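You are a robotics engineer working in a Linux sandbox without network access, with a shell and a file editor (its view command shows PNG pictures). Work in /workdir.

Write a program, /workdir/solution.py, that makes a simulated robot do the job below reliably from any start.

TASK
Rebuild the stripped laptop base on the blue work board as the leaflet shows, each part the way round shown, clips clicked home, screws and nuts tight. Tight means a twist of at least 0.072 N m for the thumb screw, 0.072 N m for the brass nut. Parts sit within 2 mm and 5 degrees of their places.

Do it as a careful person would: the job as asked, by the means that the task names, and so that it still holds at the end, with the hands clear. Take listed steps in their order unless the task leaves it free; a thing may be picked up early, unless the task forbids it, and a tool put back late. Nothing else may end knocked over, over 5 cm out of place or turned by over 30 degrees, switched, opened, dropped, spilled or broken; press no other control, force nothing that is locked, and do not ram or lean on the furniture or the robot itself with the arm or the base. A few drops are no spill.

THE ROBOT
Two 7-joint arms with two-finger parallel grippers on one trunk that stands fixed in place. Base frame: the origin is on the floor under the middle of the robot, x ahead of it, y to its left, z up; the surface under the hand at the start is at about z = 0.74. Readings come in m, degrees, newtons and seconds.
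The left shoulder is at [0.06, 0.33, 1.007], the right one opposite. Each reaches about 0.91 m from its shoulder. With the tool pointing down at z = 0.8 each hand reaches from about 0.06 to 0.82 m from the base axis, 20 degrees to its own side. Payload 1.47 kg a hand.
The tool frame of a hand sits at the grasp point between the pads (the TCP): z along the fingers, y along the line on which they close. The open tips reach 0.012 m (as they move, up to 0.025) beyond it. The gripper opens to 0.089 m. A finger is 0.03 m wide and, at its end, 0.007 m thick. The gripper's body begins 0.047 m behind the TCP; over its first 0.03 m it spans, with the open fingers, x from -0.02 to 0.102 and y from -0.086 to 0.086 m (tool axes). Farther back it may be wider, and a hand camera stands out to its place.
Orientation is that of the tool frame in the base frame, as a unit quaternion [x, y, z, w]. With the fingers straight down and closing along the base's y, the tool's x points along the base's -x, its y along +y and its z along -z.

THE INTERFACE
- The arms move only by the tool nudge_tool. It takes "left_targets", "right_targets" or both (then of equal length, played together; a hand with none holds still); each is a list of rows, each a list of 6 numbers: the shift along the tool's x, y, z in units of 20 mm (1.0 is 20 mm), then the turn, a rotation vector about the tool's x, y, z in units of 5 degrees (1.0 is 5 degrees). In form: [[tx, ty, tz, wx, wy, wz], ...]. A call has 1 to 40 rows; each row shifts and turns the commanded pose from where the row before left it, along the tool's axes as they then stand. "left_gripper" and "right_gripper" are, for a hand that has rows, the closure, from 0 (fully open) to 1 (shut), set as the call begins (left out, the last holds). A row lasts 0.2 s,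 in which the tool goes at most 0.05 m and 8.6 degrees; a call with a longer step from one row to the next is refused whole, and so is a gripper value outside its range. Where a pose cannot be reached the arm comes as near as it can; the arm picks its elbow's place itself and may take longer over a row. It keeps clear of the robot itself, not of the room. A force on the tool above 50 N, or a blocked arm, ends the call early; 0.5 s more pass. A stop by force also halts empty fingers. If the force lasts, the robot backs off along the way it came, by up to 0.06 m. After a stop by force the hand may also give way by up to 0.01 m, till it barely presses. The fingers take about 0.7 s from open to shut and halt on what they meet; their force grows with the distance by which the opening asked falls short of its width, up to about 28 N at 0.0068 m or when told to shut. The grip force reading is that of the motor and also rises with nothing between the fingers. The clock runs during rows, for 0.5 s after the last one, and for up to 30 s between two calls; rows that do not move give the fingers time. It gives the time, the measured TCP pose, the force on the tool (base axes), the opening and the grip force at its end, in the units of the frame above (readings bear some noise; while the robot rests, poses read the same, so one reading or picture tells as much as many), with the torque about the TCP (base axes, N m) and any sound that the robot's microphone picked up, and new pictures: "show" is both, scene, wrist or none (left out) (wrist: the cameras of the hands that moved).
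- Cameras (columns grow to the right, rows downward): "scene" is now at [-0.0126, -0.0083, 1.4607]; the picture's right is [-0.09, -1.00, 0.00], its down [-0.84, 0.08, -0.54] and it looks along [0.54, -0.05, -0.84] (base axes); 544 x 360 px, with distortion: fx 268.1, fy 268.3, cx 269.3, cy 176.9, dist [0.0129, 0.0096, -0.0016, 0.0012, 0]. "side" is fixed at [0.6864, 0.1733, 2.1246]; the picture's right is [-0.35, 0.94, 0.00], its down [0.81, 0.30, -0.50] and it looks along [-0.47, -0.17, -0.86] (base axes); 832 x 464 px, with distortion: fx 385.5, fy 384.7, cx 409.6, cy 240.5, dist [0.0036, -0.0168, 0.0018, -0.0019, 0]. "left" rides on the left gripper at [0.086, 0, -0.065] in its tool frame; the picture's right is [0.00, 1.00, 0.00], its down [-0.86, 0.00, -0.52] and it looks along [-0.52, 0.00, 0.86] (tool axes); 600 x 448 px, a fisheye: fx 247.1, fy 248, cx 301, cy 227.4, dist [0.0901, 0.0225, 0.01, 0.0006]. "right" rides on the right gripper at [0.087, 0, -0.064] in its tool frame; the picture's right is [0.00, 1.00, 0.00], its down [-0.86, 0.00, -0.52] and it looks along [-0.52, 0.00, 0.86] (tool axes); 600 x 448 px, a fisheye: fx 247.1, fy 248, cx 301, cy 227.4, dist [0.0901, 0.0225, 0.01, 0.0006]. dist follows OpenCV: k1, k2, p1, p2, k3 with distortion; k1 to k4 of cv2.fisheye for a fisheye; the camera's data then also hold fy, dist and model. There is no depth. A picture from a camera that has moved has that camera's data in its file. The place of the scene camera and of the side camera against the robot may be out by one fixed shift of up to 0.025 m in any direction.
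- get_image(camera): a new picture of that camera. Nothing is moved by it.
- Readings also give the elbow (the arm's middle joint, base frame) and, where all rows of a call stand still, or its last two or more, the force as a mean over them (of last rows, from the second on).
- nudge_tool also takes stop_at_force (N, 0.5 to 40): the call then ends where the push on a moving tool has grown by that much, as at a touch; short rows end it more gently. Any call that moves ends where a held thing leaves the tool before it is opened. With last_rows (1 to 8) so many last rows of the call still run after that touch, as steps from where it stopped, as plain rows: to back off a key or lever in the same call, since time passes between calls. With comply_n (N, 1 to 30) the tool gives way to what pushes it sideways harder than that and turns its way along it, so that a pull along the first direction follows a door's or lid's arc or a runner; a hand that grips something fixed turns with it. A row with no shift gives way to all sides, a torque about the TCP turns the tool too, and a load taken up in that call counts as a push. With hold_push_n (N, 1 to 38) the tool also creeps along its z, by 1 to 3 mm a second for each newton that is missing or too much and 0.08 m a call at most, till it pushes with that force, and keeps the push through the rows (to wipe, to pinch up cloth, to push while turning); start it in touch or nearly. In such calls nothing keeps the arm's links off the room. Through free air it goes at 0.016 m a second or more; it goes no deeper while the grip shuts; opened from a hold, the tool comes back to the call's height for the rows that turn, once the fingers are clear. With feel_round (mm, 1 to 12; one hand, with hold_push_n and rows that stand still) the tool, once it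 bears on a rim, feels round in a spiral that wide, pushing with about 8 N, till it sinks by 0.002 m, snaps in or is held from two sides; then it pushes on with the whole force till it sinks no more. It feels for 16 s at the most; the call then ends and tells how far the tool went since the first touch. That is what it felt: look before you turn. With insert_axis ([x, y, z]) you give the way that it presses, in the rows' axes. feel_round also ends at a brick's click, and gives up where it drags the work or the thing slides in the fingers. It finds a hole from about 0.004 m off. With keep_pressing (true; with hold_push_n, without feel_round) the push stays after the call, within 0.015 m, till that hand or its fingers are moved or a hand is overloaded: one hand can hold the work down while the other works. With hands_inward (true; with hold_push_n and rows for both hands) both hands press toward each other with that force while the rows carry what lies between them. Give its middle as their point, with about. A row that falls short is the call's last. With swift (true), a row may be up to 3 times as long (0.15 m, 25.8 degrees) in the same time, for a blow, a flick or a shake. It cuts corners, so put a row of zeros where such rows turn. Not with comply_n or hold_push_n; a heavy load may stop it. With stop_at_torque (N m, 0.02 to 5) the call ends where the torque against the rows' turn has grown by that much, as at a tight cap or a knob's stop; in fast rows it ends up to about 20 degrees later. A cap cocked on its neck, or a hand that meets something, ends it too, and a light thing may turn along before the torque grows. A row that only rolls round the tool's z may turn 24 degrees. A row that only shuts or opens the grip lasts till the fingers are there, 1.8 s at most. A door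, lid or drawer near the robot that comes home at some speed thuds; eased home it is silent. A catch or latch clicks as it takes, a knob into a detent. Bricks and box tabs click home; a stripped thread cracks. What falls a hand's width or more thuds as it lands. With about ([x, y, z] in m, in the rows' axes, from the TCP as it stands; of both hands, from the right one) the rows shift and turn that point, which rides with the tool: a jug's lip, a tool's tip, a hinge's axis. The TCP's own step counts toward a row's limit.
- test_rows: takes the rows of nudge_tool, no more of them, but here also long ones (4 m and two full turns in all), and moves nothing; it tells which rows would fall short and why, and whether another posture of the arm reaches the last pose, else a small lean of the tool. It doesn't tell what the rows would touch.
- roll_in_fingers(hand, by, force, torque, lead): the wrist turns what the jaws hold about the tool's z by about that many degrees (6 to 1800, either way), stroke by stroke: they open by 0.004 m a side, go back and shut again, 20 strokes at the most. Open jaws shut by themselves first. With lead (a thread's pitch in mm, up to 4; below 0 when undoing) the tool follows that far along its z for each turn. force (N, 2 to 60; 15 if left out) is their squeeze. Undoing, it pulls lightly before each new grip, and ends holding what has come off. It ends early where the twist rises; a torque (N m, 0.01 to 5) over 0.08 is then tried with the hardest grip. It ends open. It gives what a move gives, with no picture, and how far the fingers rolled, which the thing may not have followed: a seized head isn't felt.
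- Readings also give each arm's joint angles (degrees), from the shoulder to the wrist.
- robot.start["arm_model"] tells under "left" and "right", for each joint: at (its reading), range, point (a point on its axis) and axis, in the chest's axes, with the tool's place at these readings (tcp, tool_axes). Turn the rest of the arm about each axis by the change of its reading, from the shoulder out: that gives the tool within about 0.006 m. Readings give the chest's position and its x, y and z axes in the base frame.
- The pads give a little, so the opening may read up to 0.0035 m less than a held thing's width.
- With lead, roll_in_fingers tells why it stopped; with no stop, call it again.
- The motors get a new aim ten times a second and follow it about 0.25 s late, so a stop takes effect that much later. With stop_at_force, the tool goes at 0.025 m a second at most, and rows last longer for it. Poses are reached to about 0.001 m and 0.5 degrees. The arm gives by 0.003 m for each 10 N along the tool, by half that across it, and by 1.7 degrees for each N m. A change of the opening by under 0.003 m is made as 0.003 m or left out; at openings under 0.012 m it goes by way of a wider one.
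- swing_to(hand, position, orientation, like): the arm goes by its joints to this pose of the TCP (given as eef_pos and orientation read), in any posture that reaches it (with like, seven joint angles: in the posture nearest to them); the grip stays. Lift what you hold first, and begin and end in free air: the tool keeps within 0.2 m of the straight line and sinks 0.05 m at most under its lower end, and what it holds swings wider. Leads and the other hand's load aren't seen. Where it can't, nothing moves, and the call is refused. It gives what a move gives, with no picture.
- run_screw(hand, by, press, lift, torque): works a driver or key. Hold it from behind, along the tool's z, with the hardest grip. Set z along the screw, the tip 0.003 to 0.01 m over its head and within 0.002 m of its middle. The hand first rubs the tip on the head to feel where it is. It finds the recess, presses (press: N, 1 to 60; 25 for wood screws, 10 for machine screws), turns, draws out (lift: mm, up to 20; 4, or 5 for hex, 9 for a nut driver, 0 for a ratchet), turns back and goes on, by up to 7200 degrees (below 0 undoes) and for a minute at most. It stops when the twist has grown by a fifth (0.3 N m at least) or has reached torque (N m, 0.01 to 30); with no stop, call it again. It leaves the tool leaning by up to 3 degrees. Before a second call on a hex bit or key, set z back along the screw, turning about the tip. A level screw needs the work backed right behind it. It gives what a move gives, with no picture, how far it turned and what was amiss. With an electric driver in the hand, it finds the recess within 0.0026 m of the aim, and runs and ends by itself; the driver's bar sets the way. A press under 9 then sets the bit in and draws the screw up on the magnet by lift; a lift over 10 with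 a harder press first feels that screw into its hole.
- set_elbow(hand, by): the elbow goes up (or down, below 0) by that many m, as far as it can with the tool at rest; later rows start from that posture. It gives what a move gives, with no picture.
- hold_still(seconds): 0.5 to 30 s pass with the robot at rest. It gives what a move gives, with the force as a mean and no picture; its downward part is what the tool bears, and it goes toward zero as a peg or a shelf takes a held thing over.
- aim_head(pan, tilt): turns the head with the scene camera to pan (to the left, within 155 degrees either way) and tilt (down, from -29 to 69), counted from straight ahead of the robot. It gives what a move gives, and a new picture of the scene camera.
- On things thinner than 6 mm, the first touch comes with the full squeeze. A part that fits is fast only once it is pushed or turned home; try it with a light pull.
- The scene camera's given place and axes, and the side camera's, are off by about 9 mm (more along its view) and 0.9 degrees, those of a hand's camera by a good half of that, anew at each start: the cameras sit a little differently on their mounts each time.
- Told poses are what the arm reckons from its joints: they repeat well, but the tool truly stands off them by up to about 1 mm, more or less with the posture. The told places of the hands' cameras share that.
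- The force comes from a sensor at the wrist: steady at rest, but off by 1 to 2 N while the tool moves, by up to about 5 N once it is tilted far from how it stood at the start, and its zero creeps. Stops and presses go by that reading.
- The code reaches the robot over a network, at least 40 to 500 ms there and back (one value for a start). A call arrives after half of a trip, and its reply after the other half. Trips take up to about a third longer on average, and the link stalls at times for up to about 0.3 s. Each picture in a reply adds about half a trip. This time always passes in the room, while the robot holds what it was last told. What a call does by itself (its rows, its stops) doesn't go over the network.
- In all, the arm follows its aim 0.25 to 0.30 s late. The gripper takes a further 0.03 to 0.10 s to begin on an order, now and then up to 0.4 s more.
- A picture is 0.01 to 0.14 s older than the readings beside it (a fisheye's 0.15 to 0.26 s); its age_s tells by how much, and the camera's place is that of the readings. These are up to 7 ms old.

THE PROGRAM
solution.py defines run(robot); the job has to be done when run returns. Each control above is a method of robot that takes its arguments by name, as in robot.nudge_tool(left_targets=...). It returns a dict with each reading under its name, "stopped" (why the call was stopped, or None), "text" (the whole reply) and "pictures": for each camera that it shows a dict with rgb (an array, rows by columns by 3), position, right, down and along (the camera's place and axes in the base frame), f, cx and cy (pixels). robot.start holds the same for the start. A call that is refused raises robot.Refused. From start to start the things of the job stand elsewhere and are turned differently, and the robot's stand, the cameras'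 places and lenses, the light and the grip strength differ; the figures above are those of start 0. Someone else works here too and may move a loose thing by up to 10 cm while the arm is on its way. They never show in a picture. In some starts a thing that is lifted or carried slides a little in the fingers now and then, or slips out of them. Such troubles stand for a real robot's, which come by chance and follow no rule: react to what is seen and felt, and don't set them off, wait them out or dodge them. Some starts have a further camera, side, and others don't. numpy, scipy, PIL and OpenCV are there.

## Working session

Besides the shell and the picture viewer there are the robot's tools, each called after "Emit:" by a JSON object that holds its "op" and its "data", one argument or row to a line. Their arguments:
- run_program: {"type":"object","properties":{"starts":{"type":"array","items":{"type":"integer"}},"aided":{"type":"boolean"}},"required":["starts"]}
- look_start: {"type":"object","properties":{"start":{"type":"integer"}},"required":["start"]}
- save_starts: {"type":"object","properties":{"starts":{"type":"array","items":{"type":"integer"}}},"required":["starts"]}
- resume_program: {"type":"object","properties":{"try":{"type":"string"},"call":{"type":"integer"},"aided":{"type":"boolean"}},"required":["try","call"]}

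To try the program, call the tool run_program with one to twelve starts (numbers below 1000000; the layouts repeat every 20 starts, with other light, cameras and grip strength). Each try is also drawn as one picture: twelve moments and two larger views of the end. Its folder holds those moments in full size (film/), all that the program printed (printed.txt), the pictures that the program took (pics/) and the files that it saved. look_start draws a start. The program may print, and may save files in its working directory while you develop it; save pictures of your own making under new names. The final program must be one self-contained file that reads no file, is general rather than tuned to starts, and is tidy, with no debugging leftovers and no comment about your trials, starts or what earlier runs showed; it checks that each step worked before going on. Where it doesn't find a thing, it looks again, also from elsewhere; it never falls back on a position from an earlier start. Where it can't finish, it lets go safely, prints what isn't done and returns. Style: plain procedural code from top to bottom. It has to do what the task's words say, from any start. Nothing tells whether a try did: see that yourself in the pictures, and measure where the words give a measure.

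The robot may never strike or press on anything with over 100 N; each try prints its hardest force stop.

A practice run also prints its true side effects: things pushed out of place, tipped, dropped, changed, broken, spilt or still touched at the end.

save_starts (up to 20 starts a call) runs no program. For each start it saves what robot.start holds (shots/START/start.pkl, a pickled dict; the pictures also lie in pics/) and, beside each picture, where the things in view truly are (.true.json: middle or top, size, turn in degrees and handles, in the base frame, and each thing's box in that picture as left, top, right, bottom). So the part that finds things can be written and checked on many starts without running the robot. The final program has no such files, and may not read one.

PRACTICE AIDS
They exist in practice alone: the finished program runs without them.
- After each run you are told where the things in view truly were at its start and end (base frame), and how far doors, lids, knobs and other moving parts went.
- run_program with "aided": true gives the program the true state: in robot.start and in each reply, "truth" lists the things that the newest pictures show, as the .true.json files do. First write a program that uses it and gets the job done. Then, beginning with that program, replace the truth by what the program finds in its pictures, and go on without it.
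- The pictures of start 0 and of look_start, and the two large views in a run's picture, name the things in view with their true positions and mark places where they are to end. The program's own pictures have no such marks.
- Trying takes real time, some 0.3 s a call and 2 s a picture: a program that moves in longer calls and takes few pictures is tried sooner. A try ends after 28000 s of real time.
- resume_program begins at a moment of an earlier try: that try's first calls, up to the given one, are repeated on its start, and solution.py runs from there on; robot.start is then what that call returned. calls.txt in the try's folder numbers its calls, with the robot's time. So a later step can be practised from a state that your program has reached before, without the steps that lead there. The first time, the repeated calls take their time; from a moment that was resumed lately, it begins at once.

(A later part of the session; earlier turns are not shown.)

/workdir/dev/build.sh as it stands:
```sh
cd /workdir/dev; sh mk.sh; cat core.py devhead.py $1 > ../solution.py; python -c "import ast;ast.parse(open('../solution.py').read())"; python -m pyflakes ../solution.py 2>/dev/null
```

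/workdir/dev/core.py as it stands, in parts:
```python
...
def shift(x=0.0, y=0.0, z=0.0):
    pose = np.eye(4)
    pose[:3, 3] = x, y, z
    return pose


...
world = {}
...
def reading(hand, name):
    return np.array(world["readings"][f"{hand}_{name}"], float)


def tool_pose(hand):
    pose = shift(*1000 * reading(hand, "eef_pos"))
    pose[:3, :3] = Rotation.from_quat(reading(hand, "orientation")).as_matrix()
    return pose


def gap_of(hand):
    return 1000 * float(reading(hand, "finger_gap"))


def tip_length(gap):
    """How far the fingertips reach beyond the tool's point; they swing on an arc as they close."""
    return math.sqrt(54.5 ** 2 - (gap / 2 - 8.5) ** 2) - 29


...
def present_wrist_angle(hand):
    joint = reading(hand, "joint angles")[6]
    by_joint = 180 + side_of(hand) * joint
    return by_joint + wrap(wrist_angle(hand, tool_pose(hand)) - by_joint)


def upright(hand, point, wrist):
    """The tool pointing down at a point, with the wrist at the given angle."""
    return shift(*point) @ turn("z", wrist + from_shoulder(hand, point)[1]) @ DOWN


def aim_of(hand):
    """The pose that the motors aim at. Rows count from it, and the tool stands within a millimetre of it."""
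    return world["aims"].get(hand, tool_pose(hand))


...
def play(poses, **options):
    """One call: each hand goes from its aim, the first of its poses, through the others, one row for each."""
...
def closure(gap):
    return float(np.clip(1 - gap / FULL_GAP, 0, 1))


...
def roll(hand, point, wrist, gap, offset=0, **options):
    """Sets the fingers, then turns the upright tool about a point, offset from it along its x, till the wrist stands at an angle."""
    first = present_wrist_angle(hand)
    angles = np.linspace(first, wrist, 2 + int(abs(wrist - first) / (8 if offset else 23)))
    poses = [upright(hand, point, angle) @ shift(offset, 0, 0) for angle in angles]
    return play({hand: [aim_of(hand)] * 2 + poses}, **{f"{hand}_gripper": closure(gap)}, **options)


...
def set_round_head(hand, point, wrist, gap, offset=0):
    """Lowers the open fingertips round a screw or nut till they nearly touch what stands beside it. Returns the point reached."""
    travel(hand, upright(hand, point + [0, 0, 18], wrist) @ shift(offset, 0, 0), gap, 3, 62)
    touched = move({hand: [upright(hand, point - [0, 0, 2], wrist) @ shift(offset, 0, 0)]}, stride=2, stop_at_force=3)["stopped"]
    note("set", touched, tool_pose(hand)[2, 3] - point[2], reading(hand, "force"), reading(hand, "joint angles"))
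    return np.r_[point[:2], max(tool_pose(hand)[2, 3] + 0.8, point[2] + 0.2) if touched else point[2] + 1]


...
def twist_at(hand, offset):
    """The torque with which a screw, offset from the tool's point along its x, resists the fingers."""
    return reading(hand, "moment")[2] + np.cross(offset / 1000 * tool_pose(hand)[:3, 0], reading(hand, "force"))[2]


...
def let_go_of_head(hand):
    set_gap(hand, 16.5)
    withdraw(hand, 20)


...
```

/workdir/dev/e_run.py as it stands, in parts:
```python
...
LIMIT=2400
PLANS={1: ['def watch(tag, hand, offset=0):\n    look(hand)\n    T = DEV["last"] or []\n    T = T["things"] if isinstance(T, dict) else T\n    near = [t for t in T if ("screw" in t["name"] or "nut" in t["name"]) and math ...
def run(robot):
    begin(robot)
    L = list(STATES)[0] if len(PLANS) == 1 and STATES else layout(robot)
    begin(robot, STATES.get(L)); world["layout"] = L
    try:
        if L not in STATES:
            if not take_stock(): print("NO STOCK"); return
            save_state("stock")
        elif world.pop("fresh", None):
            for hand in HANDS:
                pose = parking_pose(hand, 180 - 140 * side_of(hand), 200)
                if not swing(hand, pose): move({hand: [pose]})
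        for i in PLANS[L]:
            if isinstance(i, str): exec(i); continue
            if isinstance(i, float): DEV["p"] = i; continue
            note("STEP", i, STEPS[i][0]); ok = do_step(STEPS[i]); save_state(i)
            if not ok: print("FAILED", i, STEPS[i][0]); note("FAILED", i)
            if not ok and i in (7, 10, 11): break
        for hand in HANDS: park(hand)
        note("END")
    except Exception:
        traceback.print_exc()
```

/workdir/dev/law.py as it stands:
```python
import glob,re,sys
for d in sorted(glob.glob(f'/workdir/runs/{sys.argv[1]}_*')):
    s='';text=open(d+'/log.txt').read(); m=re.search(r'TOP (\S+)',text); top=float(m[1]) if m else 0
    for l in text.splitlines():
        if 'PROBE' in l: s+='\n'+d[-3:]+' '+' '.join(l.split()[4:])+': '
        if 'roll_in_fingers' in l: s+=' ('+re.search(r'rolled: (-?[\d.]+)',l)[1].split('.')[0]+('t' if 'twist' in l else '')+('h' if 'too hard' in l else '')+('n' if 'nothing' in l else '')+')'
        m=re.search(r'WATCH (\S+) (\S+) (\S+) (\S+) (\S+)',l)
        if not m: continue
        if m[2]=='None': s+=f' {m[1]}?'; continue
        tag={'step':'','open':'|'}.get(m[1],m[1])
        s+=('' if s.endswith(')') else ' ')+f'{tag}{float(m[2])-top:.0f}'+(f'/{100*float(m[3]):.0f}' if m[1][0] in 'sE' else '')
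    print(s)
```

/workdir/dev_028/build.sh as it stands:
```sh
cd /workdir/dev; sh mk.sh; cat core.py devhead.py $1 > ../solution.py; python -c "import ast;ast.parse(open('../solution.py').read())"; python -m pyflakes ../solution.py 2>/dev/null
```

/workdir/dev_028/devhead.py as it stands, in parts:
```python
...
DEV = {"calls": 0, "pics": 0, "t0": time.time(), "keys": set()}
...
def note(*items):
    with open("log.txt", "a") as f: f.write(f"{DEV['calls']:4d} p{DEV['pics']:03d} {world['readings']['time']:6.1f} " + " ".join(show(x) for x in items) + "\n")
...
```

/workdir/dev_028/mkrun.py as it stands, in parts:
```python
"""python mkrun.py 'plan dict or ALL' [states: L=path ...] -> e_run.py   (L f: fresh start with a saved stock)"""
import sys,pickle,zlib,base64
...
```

```bash
cd /workdir/dev; grep -n '"mainboard": \[' -A22 p2_models.py | cut -c1-240 | head -40; grep -n "def finger_points" -A12 p7_plan.py; grep -n "def highest_near" -A10 p7_plan.py; grep -n "roll_in_fingers" -A24 ../runs/040_start227/replies.txt | grep -i "roll_in\|right_joint\|left_joint\|rolled\|^.*time" | cut -c1-170 | head -24
```

```text
126:    "mainboard": [
127-        box(-54, 54, -88, 88, 0, 1.6, "green", corner=3),
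128-        *[disc(x, y, 5.2, 1.6, 1.6, "ring") for x, y in ((46, 80), (-46, 80), (46, -8), (-46, -80))],
129-        box(13, 35, 8, 68, 1.6, 4.6, "bed"), box(-39, -17, 8, 68, 1.6, 4.6, "bed"),
130-        box(39.8, 43.6, 11, 65, 1.6, 5.1, "cream"), box(-12.4, -8.6, 11, 65, 1.6, 5.1, "cream"),
131-        box(-10, 30, -54, -14, 1.6, 4.8, "cream"),
132-        box(-44.5, -23.5, -38, -14, 1.6, 4.6, "bed"),
133-        disc(-32, -59, 10, 1.6, 3.6, "bed"), box(-38, -26, -61, -57, 3.6, 3.6, "gold"),
134-        box(35.4, 44, -48.6, -19.6, 1.6, 8.6, "plastic"),
135-        box(7, 15, -88, -74, 1.6, 7.6, "steel"), box(-10, 5, -88, -74, 1.6, 8.6, "steel"), box(-28, -13, -88, -74, 1.6, 13.6, "steel"),
136-        *[disc(10, y, 3, 1.6, 8, "brass") for y in (-6, -62)], *[disc(10, y, 1.4, 8, 13, "steel") for y in (-6, -62)],
137-        *guides(8.7, 39.3, 3.7, 72.3, 1.6, 6.6, 7, "steel"), *guides(-43.3, -12.7, 3.7, 72.3, 1.6, 6.6, 7, "steel"),
138-        *guides(-47.8, -20.2, -41.3, -10.7, 1.6, 6.5, 6, "steel")],
139-    "screw": [
140-        disc(0, 0, 6.15, -9.6, -1.8, "any", "knurl", turn("x", 180)), disc(0, 0, 3.5, 0, 1.8, "knurl"), disc(0, 0, 1.45, -5.2, 0, "thread")],
141-    "processor": [
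142-        prism([(17.5, 17.5), (-11.5, 17.5), (-17.5, 11.5), (-17.5, -17.5), (17.5, -17.5)], 0, 1.5, "green"),
143-        prism([(-6.5, 17.5), (-11.5, 17.5), (-17.5, 11.5), (-17.5, 6.5)], 1.5, 1.5, "gold"),
144-        box(-11, 12.6, -12.6, 11, 1.5, 2.7, "white", corner=1.5)],
145-    "heat sink": [
146-        box(-16.7, 16.7, -19.7, 19.7, 0, 2, "copper", corner=1),
147-        box(-6, 6, 19.7, 34, 0, 1.6, "steel"), box(-6, 6, -34, -19.7, 0, 1.6, "steel"),
148-        *holes([(0, 28), (0, -28)], 1.9, 1.6),
97:def finger_points(width, gap, margin):
98-    """Points on the space that the fingers sweep as they close from a gap to a width: under their tips, then higher up."""
99-    xs = np.linspace(-15 - margin, 15 + margin, 13)
100-    ys = np.linspace(width / 2 + 1, gap / 2 + 7 + margin, 6)
101-    tip = tip_length(width)
102-    points = [(x, y, tip) for x in xs for y in ys] + [(x, y, tip - back) for x in xs[[0, -1]] for y in ys for back in (5, 10, 20, 30)]
103-    return np.array([(x, side * y, z) for x, y, z in points + [(102, 30, -45), (0, 86, -45)] for side in (1, -1)])
104-
105-
106-def fingertip_points(width, gap):
107-    return finger_points(width, gap, 0)[:2 * 13 * 6]
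108-
109-
1581:#94 roll_in_fingers {'hand': 'right', 'by': 120, 'force': 25, 'lead': 0.05, 'torque': 0.12}
1582-time: 205.5
1590-left_joint angles: [0.0, -11.5, -28.6, 139.9, -7.2, 50.4, 125.7]
1599-right_joint angles: [44.4, 42.5, -2.9, 85.6, 2.6, 52.1, 9.5]
1604-fingers rolled: 22.0
1631:#97 roll_in_fingers {'hand': 'right', 'by': 120, 'force': 25, 'lead': 0.05, 'torque': 0.12}
1632-time: 217.8
1640-left_joint angles: [0.0, -11.5, -28.6, 139.8, -7.2, 50.4, 125.7]
1649-right_joint angles: [48.6, 42.5, -8.4, 85.9, 7.6, 52.2, 38.4]
1654-fingers rolled: 2.0
1681:#100 roll_in_fingers {'hand': 'right', 'by': 120, 'force': 25, 'lead': 0.05, 'torque': 0.15}
1682-time: 229.3
1690-left_joint angles: [0.0, -11.6, -28.6, 139.9, -7.2, 50.4, 125.7]
1699-right_joint angles: [50.7, 42.8, -11.2, 86.0, 9.8, 52.1, 94.1]
1704-fingers rolled: 120.0
1730:#103 roll_in_fingers {'hand': 'right', 'by': 120, 'force': 25, 'lead': 0.05, 'torque': 0.2}
1731-time: 240.4
1739-left_joint angles: [0.0, -11.5, -28.6, 139.9, -7.2, 50.4, 125.7]
1748-right_joint angles: [56.2, 43.6, -18.1, 85.9, 15.4, 52.8, 141.3]
1753-fingers rolled: 120.0
1779:#106 roll_in_fingers {'hand': 'right', 'by': 120, 'force': 20, 'lead': 0.05}
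1780-time: 250.8
1788-left_joint angles: [0.0, -11.5, -28.6, 139.9, -7.2, 50.4, 125.7]
1797-right_joint angles: [51.3, 43.1, -11.9, 85.6, 10.3, 52.6, 114.0]
```

```bash
cd /workdir/dev; python - <<'EOF'
import subprocess
code=open('xk.txt').read()
a=code.index("    def edges():")
code=code[:a]+'''    offset, hi, lo = 9, 256, 169
    def stroke(p, tag, sweep, per_row, gap, **options):
        roll(hand, p, hi, 16.5, offset); world["aims"].pop(hand); DEV["z"] = twist_at(hand, offset)
        first = present_wrist_angle(hand)
        poses = [upright(hand, p, a) @ shift(offset, 0, 0) for a in np.linspace(first, first - sweep, 1 + math.ceil(sweep / per_row))]
        text = play({hand: [aim_of(hand)] * 3 + poses}, **{hand + "_gripper": closure(gap)}, **options)["text"]
        note("force", reading(hand, "force"), gap_of(hand), reading(hand, "grasp_force"), (tool_pose(hand) @ shift(-offset, 0, 0))[:3, 3] - p)
        watch("E" + tag + ("T" if "torque grew" in text else "") + ("n" if gap_of(hand) < 10.6 else "") + ":", hand, offset)
    try:
        let_go_of_head(hand); p = set_round_head(hand, seat[:3, 3] + [0, 0, 5 + tip_length(12)], 210, 16.5, offset)
        stroke(p, "", 85, 8, 4, stop_at_torque=0.12)
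        for tag in ("ffsss" if L % 2 else "sssff"):
            if tag == "f": stroke(p, "f", 85, 8.5, 0)
            else: stroke(p, "s", 72, 24, 0, swift=True)
        DEV["z"] = 0; let_go_of_head(hand); set_round_head(hand, head, 180, 19)
        roll(hand, point, 240, 19); roll(hand, point, 120, 0); watch("C", hand)
        note("TOP", rif(hand, point, "A0.2:", torque=0.2))
    except TimeoutError: raise
    except Exception: traceback.print_exc()
    let_go_of_head(hand)
    return True
globals().update(watch=watch, tighten=tighten, rif=rif)
'''
code=code.replace("for k in range(10):","for k in range(14):").replace("if k > 4 and y - y0 < 200: break","if y > 1500 and y - y0 < 100: break")
open('xl.txt','w').write(code); compile(code,'x','exec')
S={1:161,5:205,7:227,16:276,3:163,0:220,12:252,14:274}
plans={L:[code,7,8] for L in S}
subprocess.run(['python','mkrun.py',repr(plans),'1500']+[f'{L}f=023_start{s}/state_stock.pkl' for L,s in S.items()])
EOF
sh build.sh e_run.py
```

```text
(no output)
```

Emit:
{"op": "run_program", "data": {
  "starts": [161,205,227,276,163,220,252],
  "aided": true
}}

```text
start 161: the program ran to its end; ended at 255 s after 124 calls; force stops 0; side effects: none; picture: runs/041_start161/film.png
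truly, at the start (base frame, m): laptop speaker middle [0.269, 0.43, 0.754], turned -172.0 degrees; laptop speaker middle [0.386, 0.306, 0.754], turned -166.0 degrees; red port card middle [0.375, 0.225, 0.76], turned -90.0 degrees; orange switch card middle [0.368, 0.365, 0.76], turned -90.0 degrees; laptop mainboard middle [0.508, -0.27, 0.77], turned -90.0 degrees; socket processor middle [0.285, -0.052, 0.757], turned -90.0 degrees; laptop heat sink middle [0.36, -0.215, 0.761], turned -90.0 degrees; laptop fan middle [0.385, -0.335, 0.753], turned -90.0 degrees; power jack middle [0.248, 0.181, 0.754], turned -6.0 degrees; small drive middle [0.46, 0.235, 0.752], turned -90.0 degrees; thumb screw middle [0.244, 0.301, 0.754], turned 142.0 degrees; thumb screw middle [0.474, 0.423, 0.754], turned 148.0 degrees; brass nut middle [0.321, -0.434, 0.745], turned 152.0 degrees; brass nut middle [0.27, -0.175, 0.753], turned 100.0 degrees; laptop memory middle [0.285, 0.138, 0.758], turned -90.0 degrees; laptop memory middle [0.285, 0.036, 0.758], turned -90.0 degrees
truly, at the end (base frame, m): laptop speaker middle [0.269, 0.43, 0.754], turned -172.0 degrees; laptop speaker middle [0.386, 0.306, 0.754], turned -166.0 degrees; red port card middle [0.375, 0.225, 0.76], turned -90.0 degrees; orange switch card middle [0.368, 0.365, 0.76], turned -90.0 degrees; laptop mainboard middle [0.421, -0.038, 0.766], turned -90.0 degrees; socket processor middle [0.285, -0.052, 0.757], turned -90.0 degrees; laptop heat sink middle [0.334, -0.232, 0.753], turned -82.0 degrees; laptop fan middle [0.385, -0.335, 0.753], turned -90.0 degrees; power jack middle [0.248, 0.181, 0.754], turned -6.0 degrees; small drive middle [0.46, 0.235, 0.752], turned -90.0 degrees; thumb screw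 middle [0.375, 0.042, 0.762], turned 118.0 degrees; thumb screw middle [0.475, 0.424, 0.754], turned 59.0 degrees; brass nut middle [0.321, -0.434, 0.745], turned 152.0 degrees; brass nut middle [0.27, -0.175, 0.753], turned 100.0 degrees; laptop memory middle [0.285, 0.138, 0.758], turned -90.0 degrees; laptop memory middle [0.285, 0.036, 0.758], turned -90.0 degrees

start 205: the program ran to its end; ended at 259 s after 128 calls; force stops 0; side effects: none; picture: runs/041_start205/film.png
truly, at the start (base frame, m): laptop speaker middle [0.501, 0.512, 0.754], turned 149.0 degrees; laptop speaker middle [0.575, 0.468, 0.754], turned 75.0 degrees; red port card middle [0.475, 0.275, 0.76], turned -90.0 degrees; orange switch card middle [0.468, 0.415, 0.76], turned -90.0 degrees; laptop mainboard middle [0.608, -0.22, 0.77], turned -90.0 degrees; socket processor middle [0.385, -0.002, 0.757], turned -90.0 degrees; laptop heat sink middle [0.381, -0.164, 0.753], turned -176.0 degrees; laptop fan middle [0.486, -0.177, 0.753], turned 138.0 degrees; power jack middle [0.324, 0.327, 0.747], turned 67.0 degrees; small drive middle [0.56, 0.285, 0.752], turned -90.0 degrees; thumb screw middle [0.395, 0.434, 0.754], turned 36.0 degrees; thumb screw middle [0.556, 0.405, 0.754], turned -40.0 degrees; brass nut middle [0.39, -0.321, 0.753], turned 7.0 degrees; brass nut middle [0.501, -0.365, 0.753], turned -102.0 degrees; laptop memory middle [0.385, 0.188, 0.758], turned -90.0 degrees; laptop memory middle [0.385, 0.086, 0.758], turned -90.0 degrees
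truly, at the end (base frame, m): laptop speaker middle [0.501, 0.513, 0.754], turned 150.0 degrees; laptop speaker middle [0.575, 0.468, 0.754], turned 75.0 degrees; red port card middle [0.475, 0.275, 0.76], turned -90.0 degrees; orange switch card middle [0.468, 0.415, 0.76], turned -90.0 degrees; laptop mainboard middle [0.522, 0.011, 0.766], turned -90.0 degrees; socket processor middle [0.385, -0.002, 0.757], turned -90.0 degrees; laptop heat sink middle [0.381, -0.164, 0.753], turned -176.0 degrees; laptop fan middle [0.486, -0.177, 0.753], turned 138.0 degrees; power jack middle [0.324, 0.327, 0.747], turned 67.0 degrees; small drive middle [0.56, 0.285, 0.752], turned -90.0 degrees; thumb screw middle [0.395, 0.434, 0.754], turned 36.0 degrees; thumb screw middle [0.476, 0.092, 0.762], turned -119.0 degrees; brass nut middle [0.39, -0.321, 0.753], turned 7.0 degrees; brass nut middle [0.501, -0.365, 0.753], turned -102.0 degrees; laptop memory middle [0.385, 0.188, 0.758], turned -90.0 degrees; laptop memory middle [0.385, 0.086, 0.758], turned -90.0 degrees

start 227: the program ran to its end; ended at 261 s after 127 calls; force stops 0; side effects: none; picture: runs/041_start227/film.png
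truly, at the start (base frame, m): laptop speaker middle [0.604, 0.44, 0.754], turned 31.0 degrees; laptop speaker middle [0.401, 0.326, 0.754], turned -76.0 degrees; red port card middle [0.525, 0.275, 0.76], turned -90.0 degrees; orange switch card middle [0.518, 0.415, 0.76], turned -90.0 degrees; laptop mainboard middle [0.658, -0.22, 0.77], turned -90.0 degrees; socket processor middle [0.435, -0.002, 0.757], turned -90.0 degrees; laptop heat sink middle [0.51, -0.165, 0.761], turned -90.0 degrees; laptop fan middle [0.406, -0.33, 0.753], turned -41.0 degrees; power jack middle [0.529, 0.533, 0.748], turned -17.0 degrees; small drive middle [0.61, 0.285, 0.752], turned -90.0 degrees; thumb screw middle [0.576, 0.49, 0.754], turned -63.0 degrees; thumb screw middle [0.44, 0.494, 0.754], turned 152.0 degrees; brass nut middle [0.524, -0.328, 0.753], turned -94.0 degrees; brass nut middle [0.401, -0.122, 0.753], turned 108.0 degrees; laptop memory middle [0.435, 0.188, 0.758], turned -90.0 degrees; laptop memory middle [0.435, 0.086, 0.758], turned -90.0 degrees
truly, at the end (base frame, m): laptop speaker middle [0.604, 0.44, 0.754], turned 31.0 degrees; laptop speaker middle [0.401, 0.326, 0.754], turned -76.0 degrees; red port card middle [0.525, 0.275, 0.76], turned -90.0 degrees; orange switch card middle [0.518, 0.415, 0.76], turned -90.0 degrees; laptop mainboard middle [0.572, 0.012, 0.766], turned -90.0 degrees; socket processor middle [0.435, -0.002, 0.757], turned -90.0 degrees; laptop heat sink middle [0.51, -0.165, 0.761], turned -90.0 degrees; laptop fan middle [0.406, -0.33, 0.753], turned -41.0 degrees; power jack middle [0.529, 0.533, 0.748], turned -17.0 degrees; small drive middle [0.61, 0.285, 0.752], turned -90.0 degrees; thumb screw middle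 [0.526, 0.092, 0.762], turned -121.0 degrees; thumb screw middle [0.439, 0.493, 0.754], turned -117.0 degrees; brass nut middle [0.524, -0.328, 0.753], turned -94.0 degrees; brass nut middle [0.401, -0.122, 0.753], turned 108.0 degrees; laptop memory middle [0.435, 0.188, 0.758], turned -90.0 degrees; laptop memory middle [0.435, 0.086, 0.758], turned -90.0 degrees

start 276: the program ran to its end; ended at 823 s after 380 calls; force stops 0; side effects: lt screw is still touched; picture: runs/041_start276/film.png
truly, at the start (base frame, m): laptop speaker middle [0.561, 0.351, 0.754], turned -59.0 degrees; laptop speaker middle [0.392, 0.036, 0.754], turned -78.0 degrees; red port card middle [0.525, 0.125, 0.76], turned -90.0 degrees; orange switch card middle [0.518, 0.265, 0.76], turned -90.0 degrees; laptop mainboard middle [0.658, -0.37, 0.77], turned -90.0 degrees; socket processor middle [0.435, -0.152, 0.757], turned -90.0 degrees; laptop heat sink middle [0.51, -0.315, 0.761], turned -90.0 degrees; laptop fan middle [0.385, -0.323, 0.752], turned -54.0 degrees; power jack middle [0.426, 0.183, 0.754], turned 32.0 degrees; small drive middle [0.61, 0.135, 0.752], turned -90.0 degrees; thumb screw middle [0.481, 0.355, 0.754], turned -9.0 degrees; thumb screw middle [0.472, 0.097, 0.754], turned -9.0 degrees; brass nut middle [0.425, -0.428, 0.753], turned -68.0 degrees; brass nut middle [0.54, -0.403, 0.753], turned 64.0 degrees; laptop memory middle [0.435, 0.038, 0.758], turned -90.0 degrees; laptop memory middle [0.435, -0.064, 0.758], turned -90.0 degrees
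truly, at the end (base frame, m): laptop speaker middle [0.561, 0.351, 0.754], turned -59.0 degrees; laptop speaker middle [0.392, 0.036, 0.754], turned -78.0 degrees; red port card middle [0.525, 0.125, 0.76], turned -90.0 degrees; orange switch card middle [0.518, 0.265, 0.76], turned -90.0 degrees; laptop mainboard middle [0.572, -0.138, 0.766], turned -90.0 degrees; socket processor middle [0.435, -0.152, 0.757], turned -90.0 degrees; laptop heat sink middle [0.51, -0.315, 0.761], turned -90.0 degrees; laptop fan middle [0.384, -0.323, 0.752], turned -54.0 degrees; power jack middle [0.426, 0.183, 0.754], turned 32.0 degrees; small drive middle [0.613, 0.197, 0.752], turned -92.0 degrees; thumb screw middle [0.482, 0.356, 0.754], turned 43.0 degrees; thumb screw middle [0.516, 0.189, 0.759], turned -46.0 degrees; laptop memory middle [0.435, 0.038, 0.758], turned -90.0 degrees; laptop memory middle [0.435, -0.064, 0.758], turned -90.0 degrees; radio card middle [0.435, -0.218, 0.757], turned -90.0 degrees; clock cell middle [0.442, 0.12, 0.758], turned -90.0 degrees
Traceback (most recent call last):
  File "solution.py", line 2600, in run
    note("STEP", i, STEPS[i][0]); ok = do_step(STEPS[i]); save_state(i)
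                                       ~~~~~~~^^^^^^^^^^
  File "solution.py", line 2512, in do_step
    return _do_step(step)
  File "solution.py", line 2436, in do_step
    hand = plan and (plan["hand"] if in_seat(thing, step) else move_part(thing, step, plan))
                                                               ~~~~~~~~~^^^^^^^^^^^^^^^^^^^
  File "solution.py", line 2421, in move_part
    elif plan and put(thing, step, plan):
                  ~~~^^^^^^^^^^^^^^^^^^^
  File "solution.py", line 2209, in put
    lay_down(thing, plan, seat_of(step))
    ~~~~~~~~^^^^^^^^^^^^^^^^^^^^^^^^^^^^
  File "solution.py", line 2074, in lay_down
    release(plan)
    ~~~~~~~^^^^^^
  File "solution.py", line 2055, in release
    set_gap(plan["hand"], min(plan["width"] + 4.5, FULL_GAP))
    ~~~~~~~^^^^^^^^^^^^^^^^^^^^^^^^^^^^^^^^^^^^^^^^^^^^^^^^^^
  File "solution.py", line 705, in set_gap
    return stay(hand, 1, **{f"{hand}_gripper": closure(gap)})
  File "solution.py", line 701, in stay
    return play({hand: [aim_of(hand)] * (rows + 1)}, **options)
  File "solution.py", line 657, in play
    reply = ask("nudge_tool", **options)
  File "solution.py", line 2461, in ask
    if time.time() - DEV["t0"] > LIMIT: note("TIME LIMIT"); raise TimeoutError("dev time limit")
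                                                            ^^^^^^^^^^^^^^^^^^^^^^^^^^^^^^^^^^^^
TimeoutError: dev time limit

start 163: the program ran to its end; ended at 309 s after 152 calls; force stops 0; side effects: none; picture: runs/041_start163/film.png
truly, at the start (base frame, m): laptop speaker middle [0.629, 0.496, 0.754], turned 82.0 degrees; laptop speaker middle [0.564, 0.511, 0.754], turned -122.0 degrees; red port card middle [0.525, 0.325, 0.76], turned -90.0 degrees; orange switch card middle [0.518, 0.465, 0.76], turned -90.0 degrees; laptop mainboard middle [0.658, -0.17, 0.77], turned -90.0 degrees; socket processor middle [0.435, 0.048, 0.757], turned -90.0 degrees; laptop heat sink middle [0.44, -0.098, 0.753], turned -83.0 degrees; laptop fan middle [0.452, -0.328, 0.752], turned -173.0 degrees; power jack middle [0.455, 0.354, 0.754], turned -26.0 degrees; small drive middle [0.61, 0.335, 0.752], turned -90.0 degrees; thumb screw middle [0.46, 0.542, 0.754], turned -95.0 degrees; thumb screw middle [0.437, 0.472, 0.754], turned -30.0 degrees; brass nut middle [0.392, -0.202, 0.753], turned -45.0 degrees; brass nut middle [0.54, -0.317, 0.753], turned 150.0 degrees; laptop memory middle [0.435, 0.238, 0.758], turned -90.0 degrees; laptop memory middle [0.435, 0.136, 0.758], turned -90.0 degrees
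truly, at the end (base frame, m): laptop speaker middle [0.629, 0.496, 0.754], turned 82.0 degrees; laptop speaker middle [0.564, 0.511, 0.754], turned -122.0 degrees; red port card middle [0.525, 0.325, 0.76], turned -90.0 degrees; orange switch card middle [0.518, 0.465, 0.76], turned -90.0 degrees; laptop mainboard middle [0.571, 0.061, 0.766], turned -90.0 degrees; socket processor middle [0.435, 0.048, 0.757], turned -90.0 degrees; laptop heat sink middle [0.44, -0.098, 0.753], turned -83.0 degrees; laptop fan middle [0.452, -0.329, 0.751], turned -173.0 degrees; power jack middle [0.455, 0.354, 0.754], turned -26.0 degrees; small drive middle [0.61, 0.335, 0.752], turned -90.0 degrees; thumb screw middle [0.461, 0.54, 0.754], turned -68.0 degrees; thumb screw middle [0.526, 0.142, 0.762], turned 150.0 degrees; brass nut middle [0.392, -0.202, 0.753], turned -45.0 degrees; laptop memory middle [0.435, 0.238, 0.758], turned -90.0 degrees; laptop memory middle [0.435, 0.136, 0.758], turned -90.0 degrees; radio card middle [0.435, -0.018, 0.757], turned -90.0 degrees

start 220: the program ran to its end; ended at 275 s after 139 calls; force stops 0; side effects: none; picture: runs/041_start220/film.png
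truly, at the start (base frame, m): laptop speaker middle [0.382, 0.252, 0.754], turned -94.0 degrees; laptop speaker middle [0.452, 0.357, 0.754], turned -94.0 degrees; red port card middle [0.425, 0.125, 0.76], turned -90.0 degrees; orange switch card middle [0.418, 0.265, 0.76], turned -90.0 degrees; laptop mainboard middle [0.558, -0.37, 0.77], turned -90.0 degrees; socket processor middle [0.335, -0.152, 0.757], turned -90.0 degrees; laptop heat sink middle [0.41, -0.315, 0.761], turned -90.0 degrees; laptop fan middle [0.352, -0.508, 0.753], turned 88.0 degrees; power jack middle [0.312, 0.243, 0.754], turned -163.0 degrees; small drive middle [0.51, 0.135, 0.752], turned -90.0 degrees; thumb screw middle [0.487, 0.358, 0.754], turned 88.0 degrees; thumb screw middle [0.281, 0.273, 0.746], turned -34.0 degrees; brass nut middle [0.485, -0.466, 0.753], turned -30.0 degrees; brass nut middle [0.314, -0.292, 0.753], turned -47.0 degrees; laptop memory middle [0.335, 0.038, 0.758], turned -90.0 degrees; laptop memory middle [0.335, -0.064, 0.758], turned -90.0 degrees
truly, at the end (base frame, m): laptop speaker middle [0.382, 0.252, 0.754], turned -94.0 degrees; laptop speaker middle [0.452, 0.357, 0.754], turned -94.0 degrees; red port card middle [0.425, 0.125, 0.76], turned -90.0 degrees; orange switch card middle [0.418, 0.265, 0.76], turned -90.0 degrees; laptop mainboard middle [0.472, -0.138, 0.766], turned -90.0 degrees; socket processor middle [0.335, -0.152, 0.757], turned -90.0 degrees; laptop heat sink middle [0.352, -0.363, 0.753], turned -73.0 degrees; laptop fan middle [0.352, -0.508, 0.753], turned 88.0 degrees; power jack middle [0.312, 0.243, 0.754], turned -163.0 degrees; small drive middle [0.51, 0.135, 0.752], turned -90.0 degrees; thumb screw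 middle [0.488, 0.359, 0.754], turned 38.0 degrees; thumb screw middle [0.426, -0.058, 0.762], turned -132.0 degrees; brass nut middle [0.485, -0.466, 0.753], turned -30.0 degrees; brass nut middle [0.314, -0.292, 0.753], turned -47.0 degrees; laptop memory middle [0.335, 0.038, 0.758], turned -90.0 degrees; laptop memory middle [0.335, -0.064, 0.758], turned -90.0 degrees

start 252: the program ran to its end; ended at 282 s after 127 calls; force stops 0; side effects: none; picture: runs/041_start252/film.png
truly, at the start (base frame, m): laptop speaker middle [0.546, 0.492, 0.754], turned 19.0 degrees; laptop speaker middle [0.414, 0.502, 0.754], turned -7.0 degrees; red port card middle [0.475, 0.275, 0.76], turned -90.0 degrees; orange switch card middle [0.468, 0.415, 0.76], turned -90.0 degrees; laptop mainboard middle [0.608, -0.22, 0.77], turned -90.0 degrees; socket processor middle [0.385, -0.002, 0.757], turned -90.0 degrees; laptop heat sink middle [0.46, -0.165, 0.761], turned -90.0 degrees; laptop fan middle [0.335, -0.216, 0.752], turned -124.0 degrees; power jack middle [0.582, 0.434, 0.754], turned -27.0 degrees; small drive middle [0.56, 0.285, 0.752], turned -90.0 degrees; thumb screw middle [0.354, 0.435, 0.754], turned -84.0 degrees; thumb screw middle [0.358, 0.283, 0.754], turned 19.0 degrees; brass nut middle [0.321, 0.028, 0.745], turned -69.0 degrees; brass nut middle [0.46, -0.307, 0.753], turned 120.0 degrees; laptop memory middle [0.385, 0.188, 0.758], turned -90.0 degrees; laptop memory middle [0.385, 0.086, 0.758], turned -90.0 degrees
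truly, at the end (base frame, m): laptop speaker middle [0.546, 0.492, 0.754], turned 19.0 degrees; laptop speaker middle [0.414, 0.502, 0.754], turned -7.0 degrees; red port card middle [0.475, 0.275, 0.76], turned -90.0 degrees; orange switch card middle [0.468, 0.415, 0.76], turned -90.0 degrees; laptop mainboard middle [0.522, 0.012, 0.766], turned -90.0 degrees; socket processor middle [0.385, -0.002, 0.757], turned -90.0 degrees; laptop heat sink middle [0.46, -0.165, 0.761], turned -90.0 degrees; laptop fan middle [0.334, -0.216, 0.752], turned -124.0 degrees; power jack middle [0.582, 0.434, 0.754], turned -27.0 degrees; small drive middle [0.56, 0.285, 0.752], turned -90.0 degrees; thumb screw middle [0.354, 0.435, 0.754], turned -84.0 degrees; thumb screw middle [0.476, 0.093, 0.762], turned -123.0 degrees; brass nut middle [0.321, 0.028, 0.745], turned -69.0 degrees; brass nut middle [0.46, -0.307, 0.753], turned 120.0 degrees; laptop memory middle [0.385, 0.188, 0.758], turned -90.0 degrees; laptop memory middle [0.385, 0.086, 0.758], turned -90.0 degrees
```

```bash
cd /workdir/dev; cp final_solution.py ../solution.py; python law.py 041; grep -h " force " ../runs/041_start{161,227}/log.txt | cut -c1-150
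```

```text
161 screw -46:  start-1850/0 D-1589 D-1343 D-1082 D-834 D-576 D-326 D-70 D-40 ET:-39/-2 Ef:-34/8 Ef:-8/5 Es:-6/3 Es:-5/8 Es:-5/4 C-4 (120)A0.2:0

163 screw -46:  start-1875/0 D-1616 D-1364 D-1104 D-855 D-596 D-344 D-84 D-36 ET:-36/-1 Ef:-33/-0 Ef:-17/6 Es:-7/4 Es:-5/14 Es:-4/9 C-3 (120)A0.2:0

205 screw -46:  start-2113/0 D-1853 D-1593 D-1341 D-1097 D-837 D-589 D-329 D-79 D-31 ET:-30/-4 Ef:-12/3 Ef:-9/3 Es:-5/9 Es:-4/6 Es:-4/4 C-3 (120)A0.2:0

220 screw -46:  start-1846/1 D-1586 D-1326 D-1074 D-814 D-564 D-305 D-54 D-45 E:-27/3 Es:-14/8 Es:-13/11 Es:-12/7 Ef:-8/5 Ef:-6/5 C-3 (120)A0.2:0

227 screw -46:  start-1843/0 D-1583 D-1341 D-1096 D-837 D-588 D-347 D-107 D-37 E:-35/2 Ef:-19/3 Ef:-8/2 Es:-6/10 Es:-5/10 Es:-4/5 C-3 (120)A0.2:0

252 screw -46:  start-1849/2 D-1590 D-1342 D-1105 D-845 D-594 D-351 D-92 D-39 E:-37/5 Es:-35/1 Es:-12/9 Es:-8/6 Ef:-6/8 Ef:-5/5 C-4 (120)A0.2:0

  64 p017  118.9 set stopped in row 10 (left hand): the force on the tool changed by as much as was asked; the commanded pose now lies on the row's li
  93 p026  188.9 set stopped in row 11 (left hand): the force on the tool changed by as much as was asked; the commanded pose now lies on the row's li
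  95 p026  194.5 force [-0.1 -0.4 -0.1] 12.00 19.3 [0.3  0.39 0.02]
  98 p027  200.6 force [-1.1  1.7  1. ] 12.50 27.6 [-0.5   1.28  0.13]
 101 p028  207.9 force [0.1 2.6 1.2] 12.50 27.6 [-0.62  1.14 -0.17]
 104 p029  213.6 force [-1.2  2.4  0.6] 12.00 27.8 [-0.55  0.66  0.04]
 107 p030  219.1 force [0.6 2.8 0.4] 12.00 27.9 [ 0.1  -0.08 -0.3 ]
 110 p031  224.6 force [-0.3  0.2  0.1] 12.00 27.8 [-0.22  0.   -0.04]
 115 p032  231.4 set stopped in row 10 (left hand): the force on the tool changed by as much as was asked; the commanded pose now lies on the row's li
  96 p026  196.2 set stopped in row 10 (right hand): the force on the tool changed by as much as was asked; the commanded pose now lies on the row's l
  98 p026  203.5 force [-1.2 -0.3  0.2] 12.50 18.5 [-0.38 -0.43 -0.08]
 101 p027  210.4 force [ 1.3 -1.5  0.6] 11.90 28.1 [-0.95 -0.48  0.03]
 104 p028  217.5 force [-0.9  0.7  0. ] 12.50 28.2 [ 0.3   0.4  -0.27]
 107 p029  223.0 force [-2.9  0.6  0.1] 11.90 28.5 [-0.    0.18  0.07]
 110 p030  228.5 force [-3.5 -0.1  0.7] 11.90 27.9 [-0.41 -0.41 -0.01]
 113 p031  233.6 force [-1.1 -0.5  0.2] 11.90 28.0 [-0.06  0.04  0.06]
 118 p032  239.9 set stopped in row 10 (right hand): the force on the tool changed by as much as was asked; the commanded pose now lies on the row's l
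```

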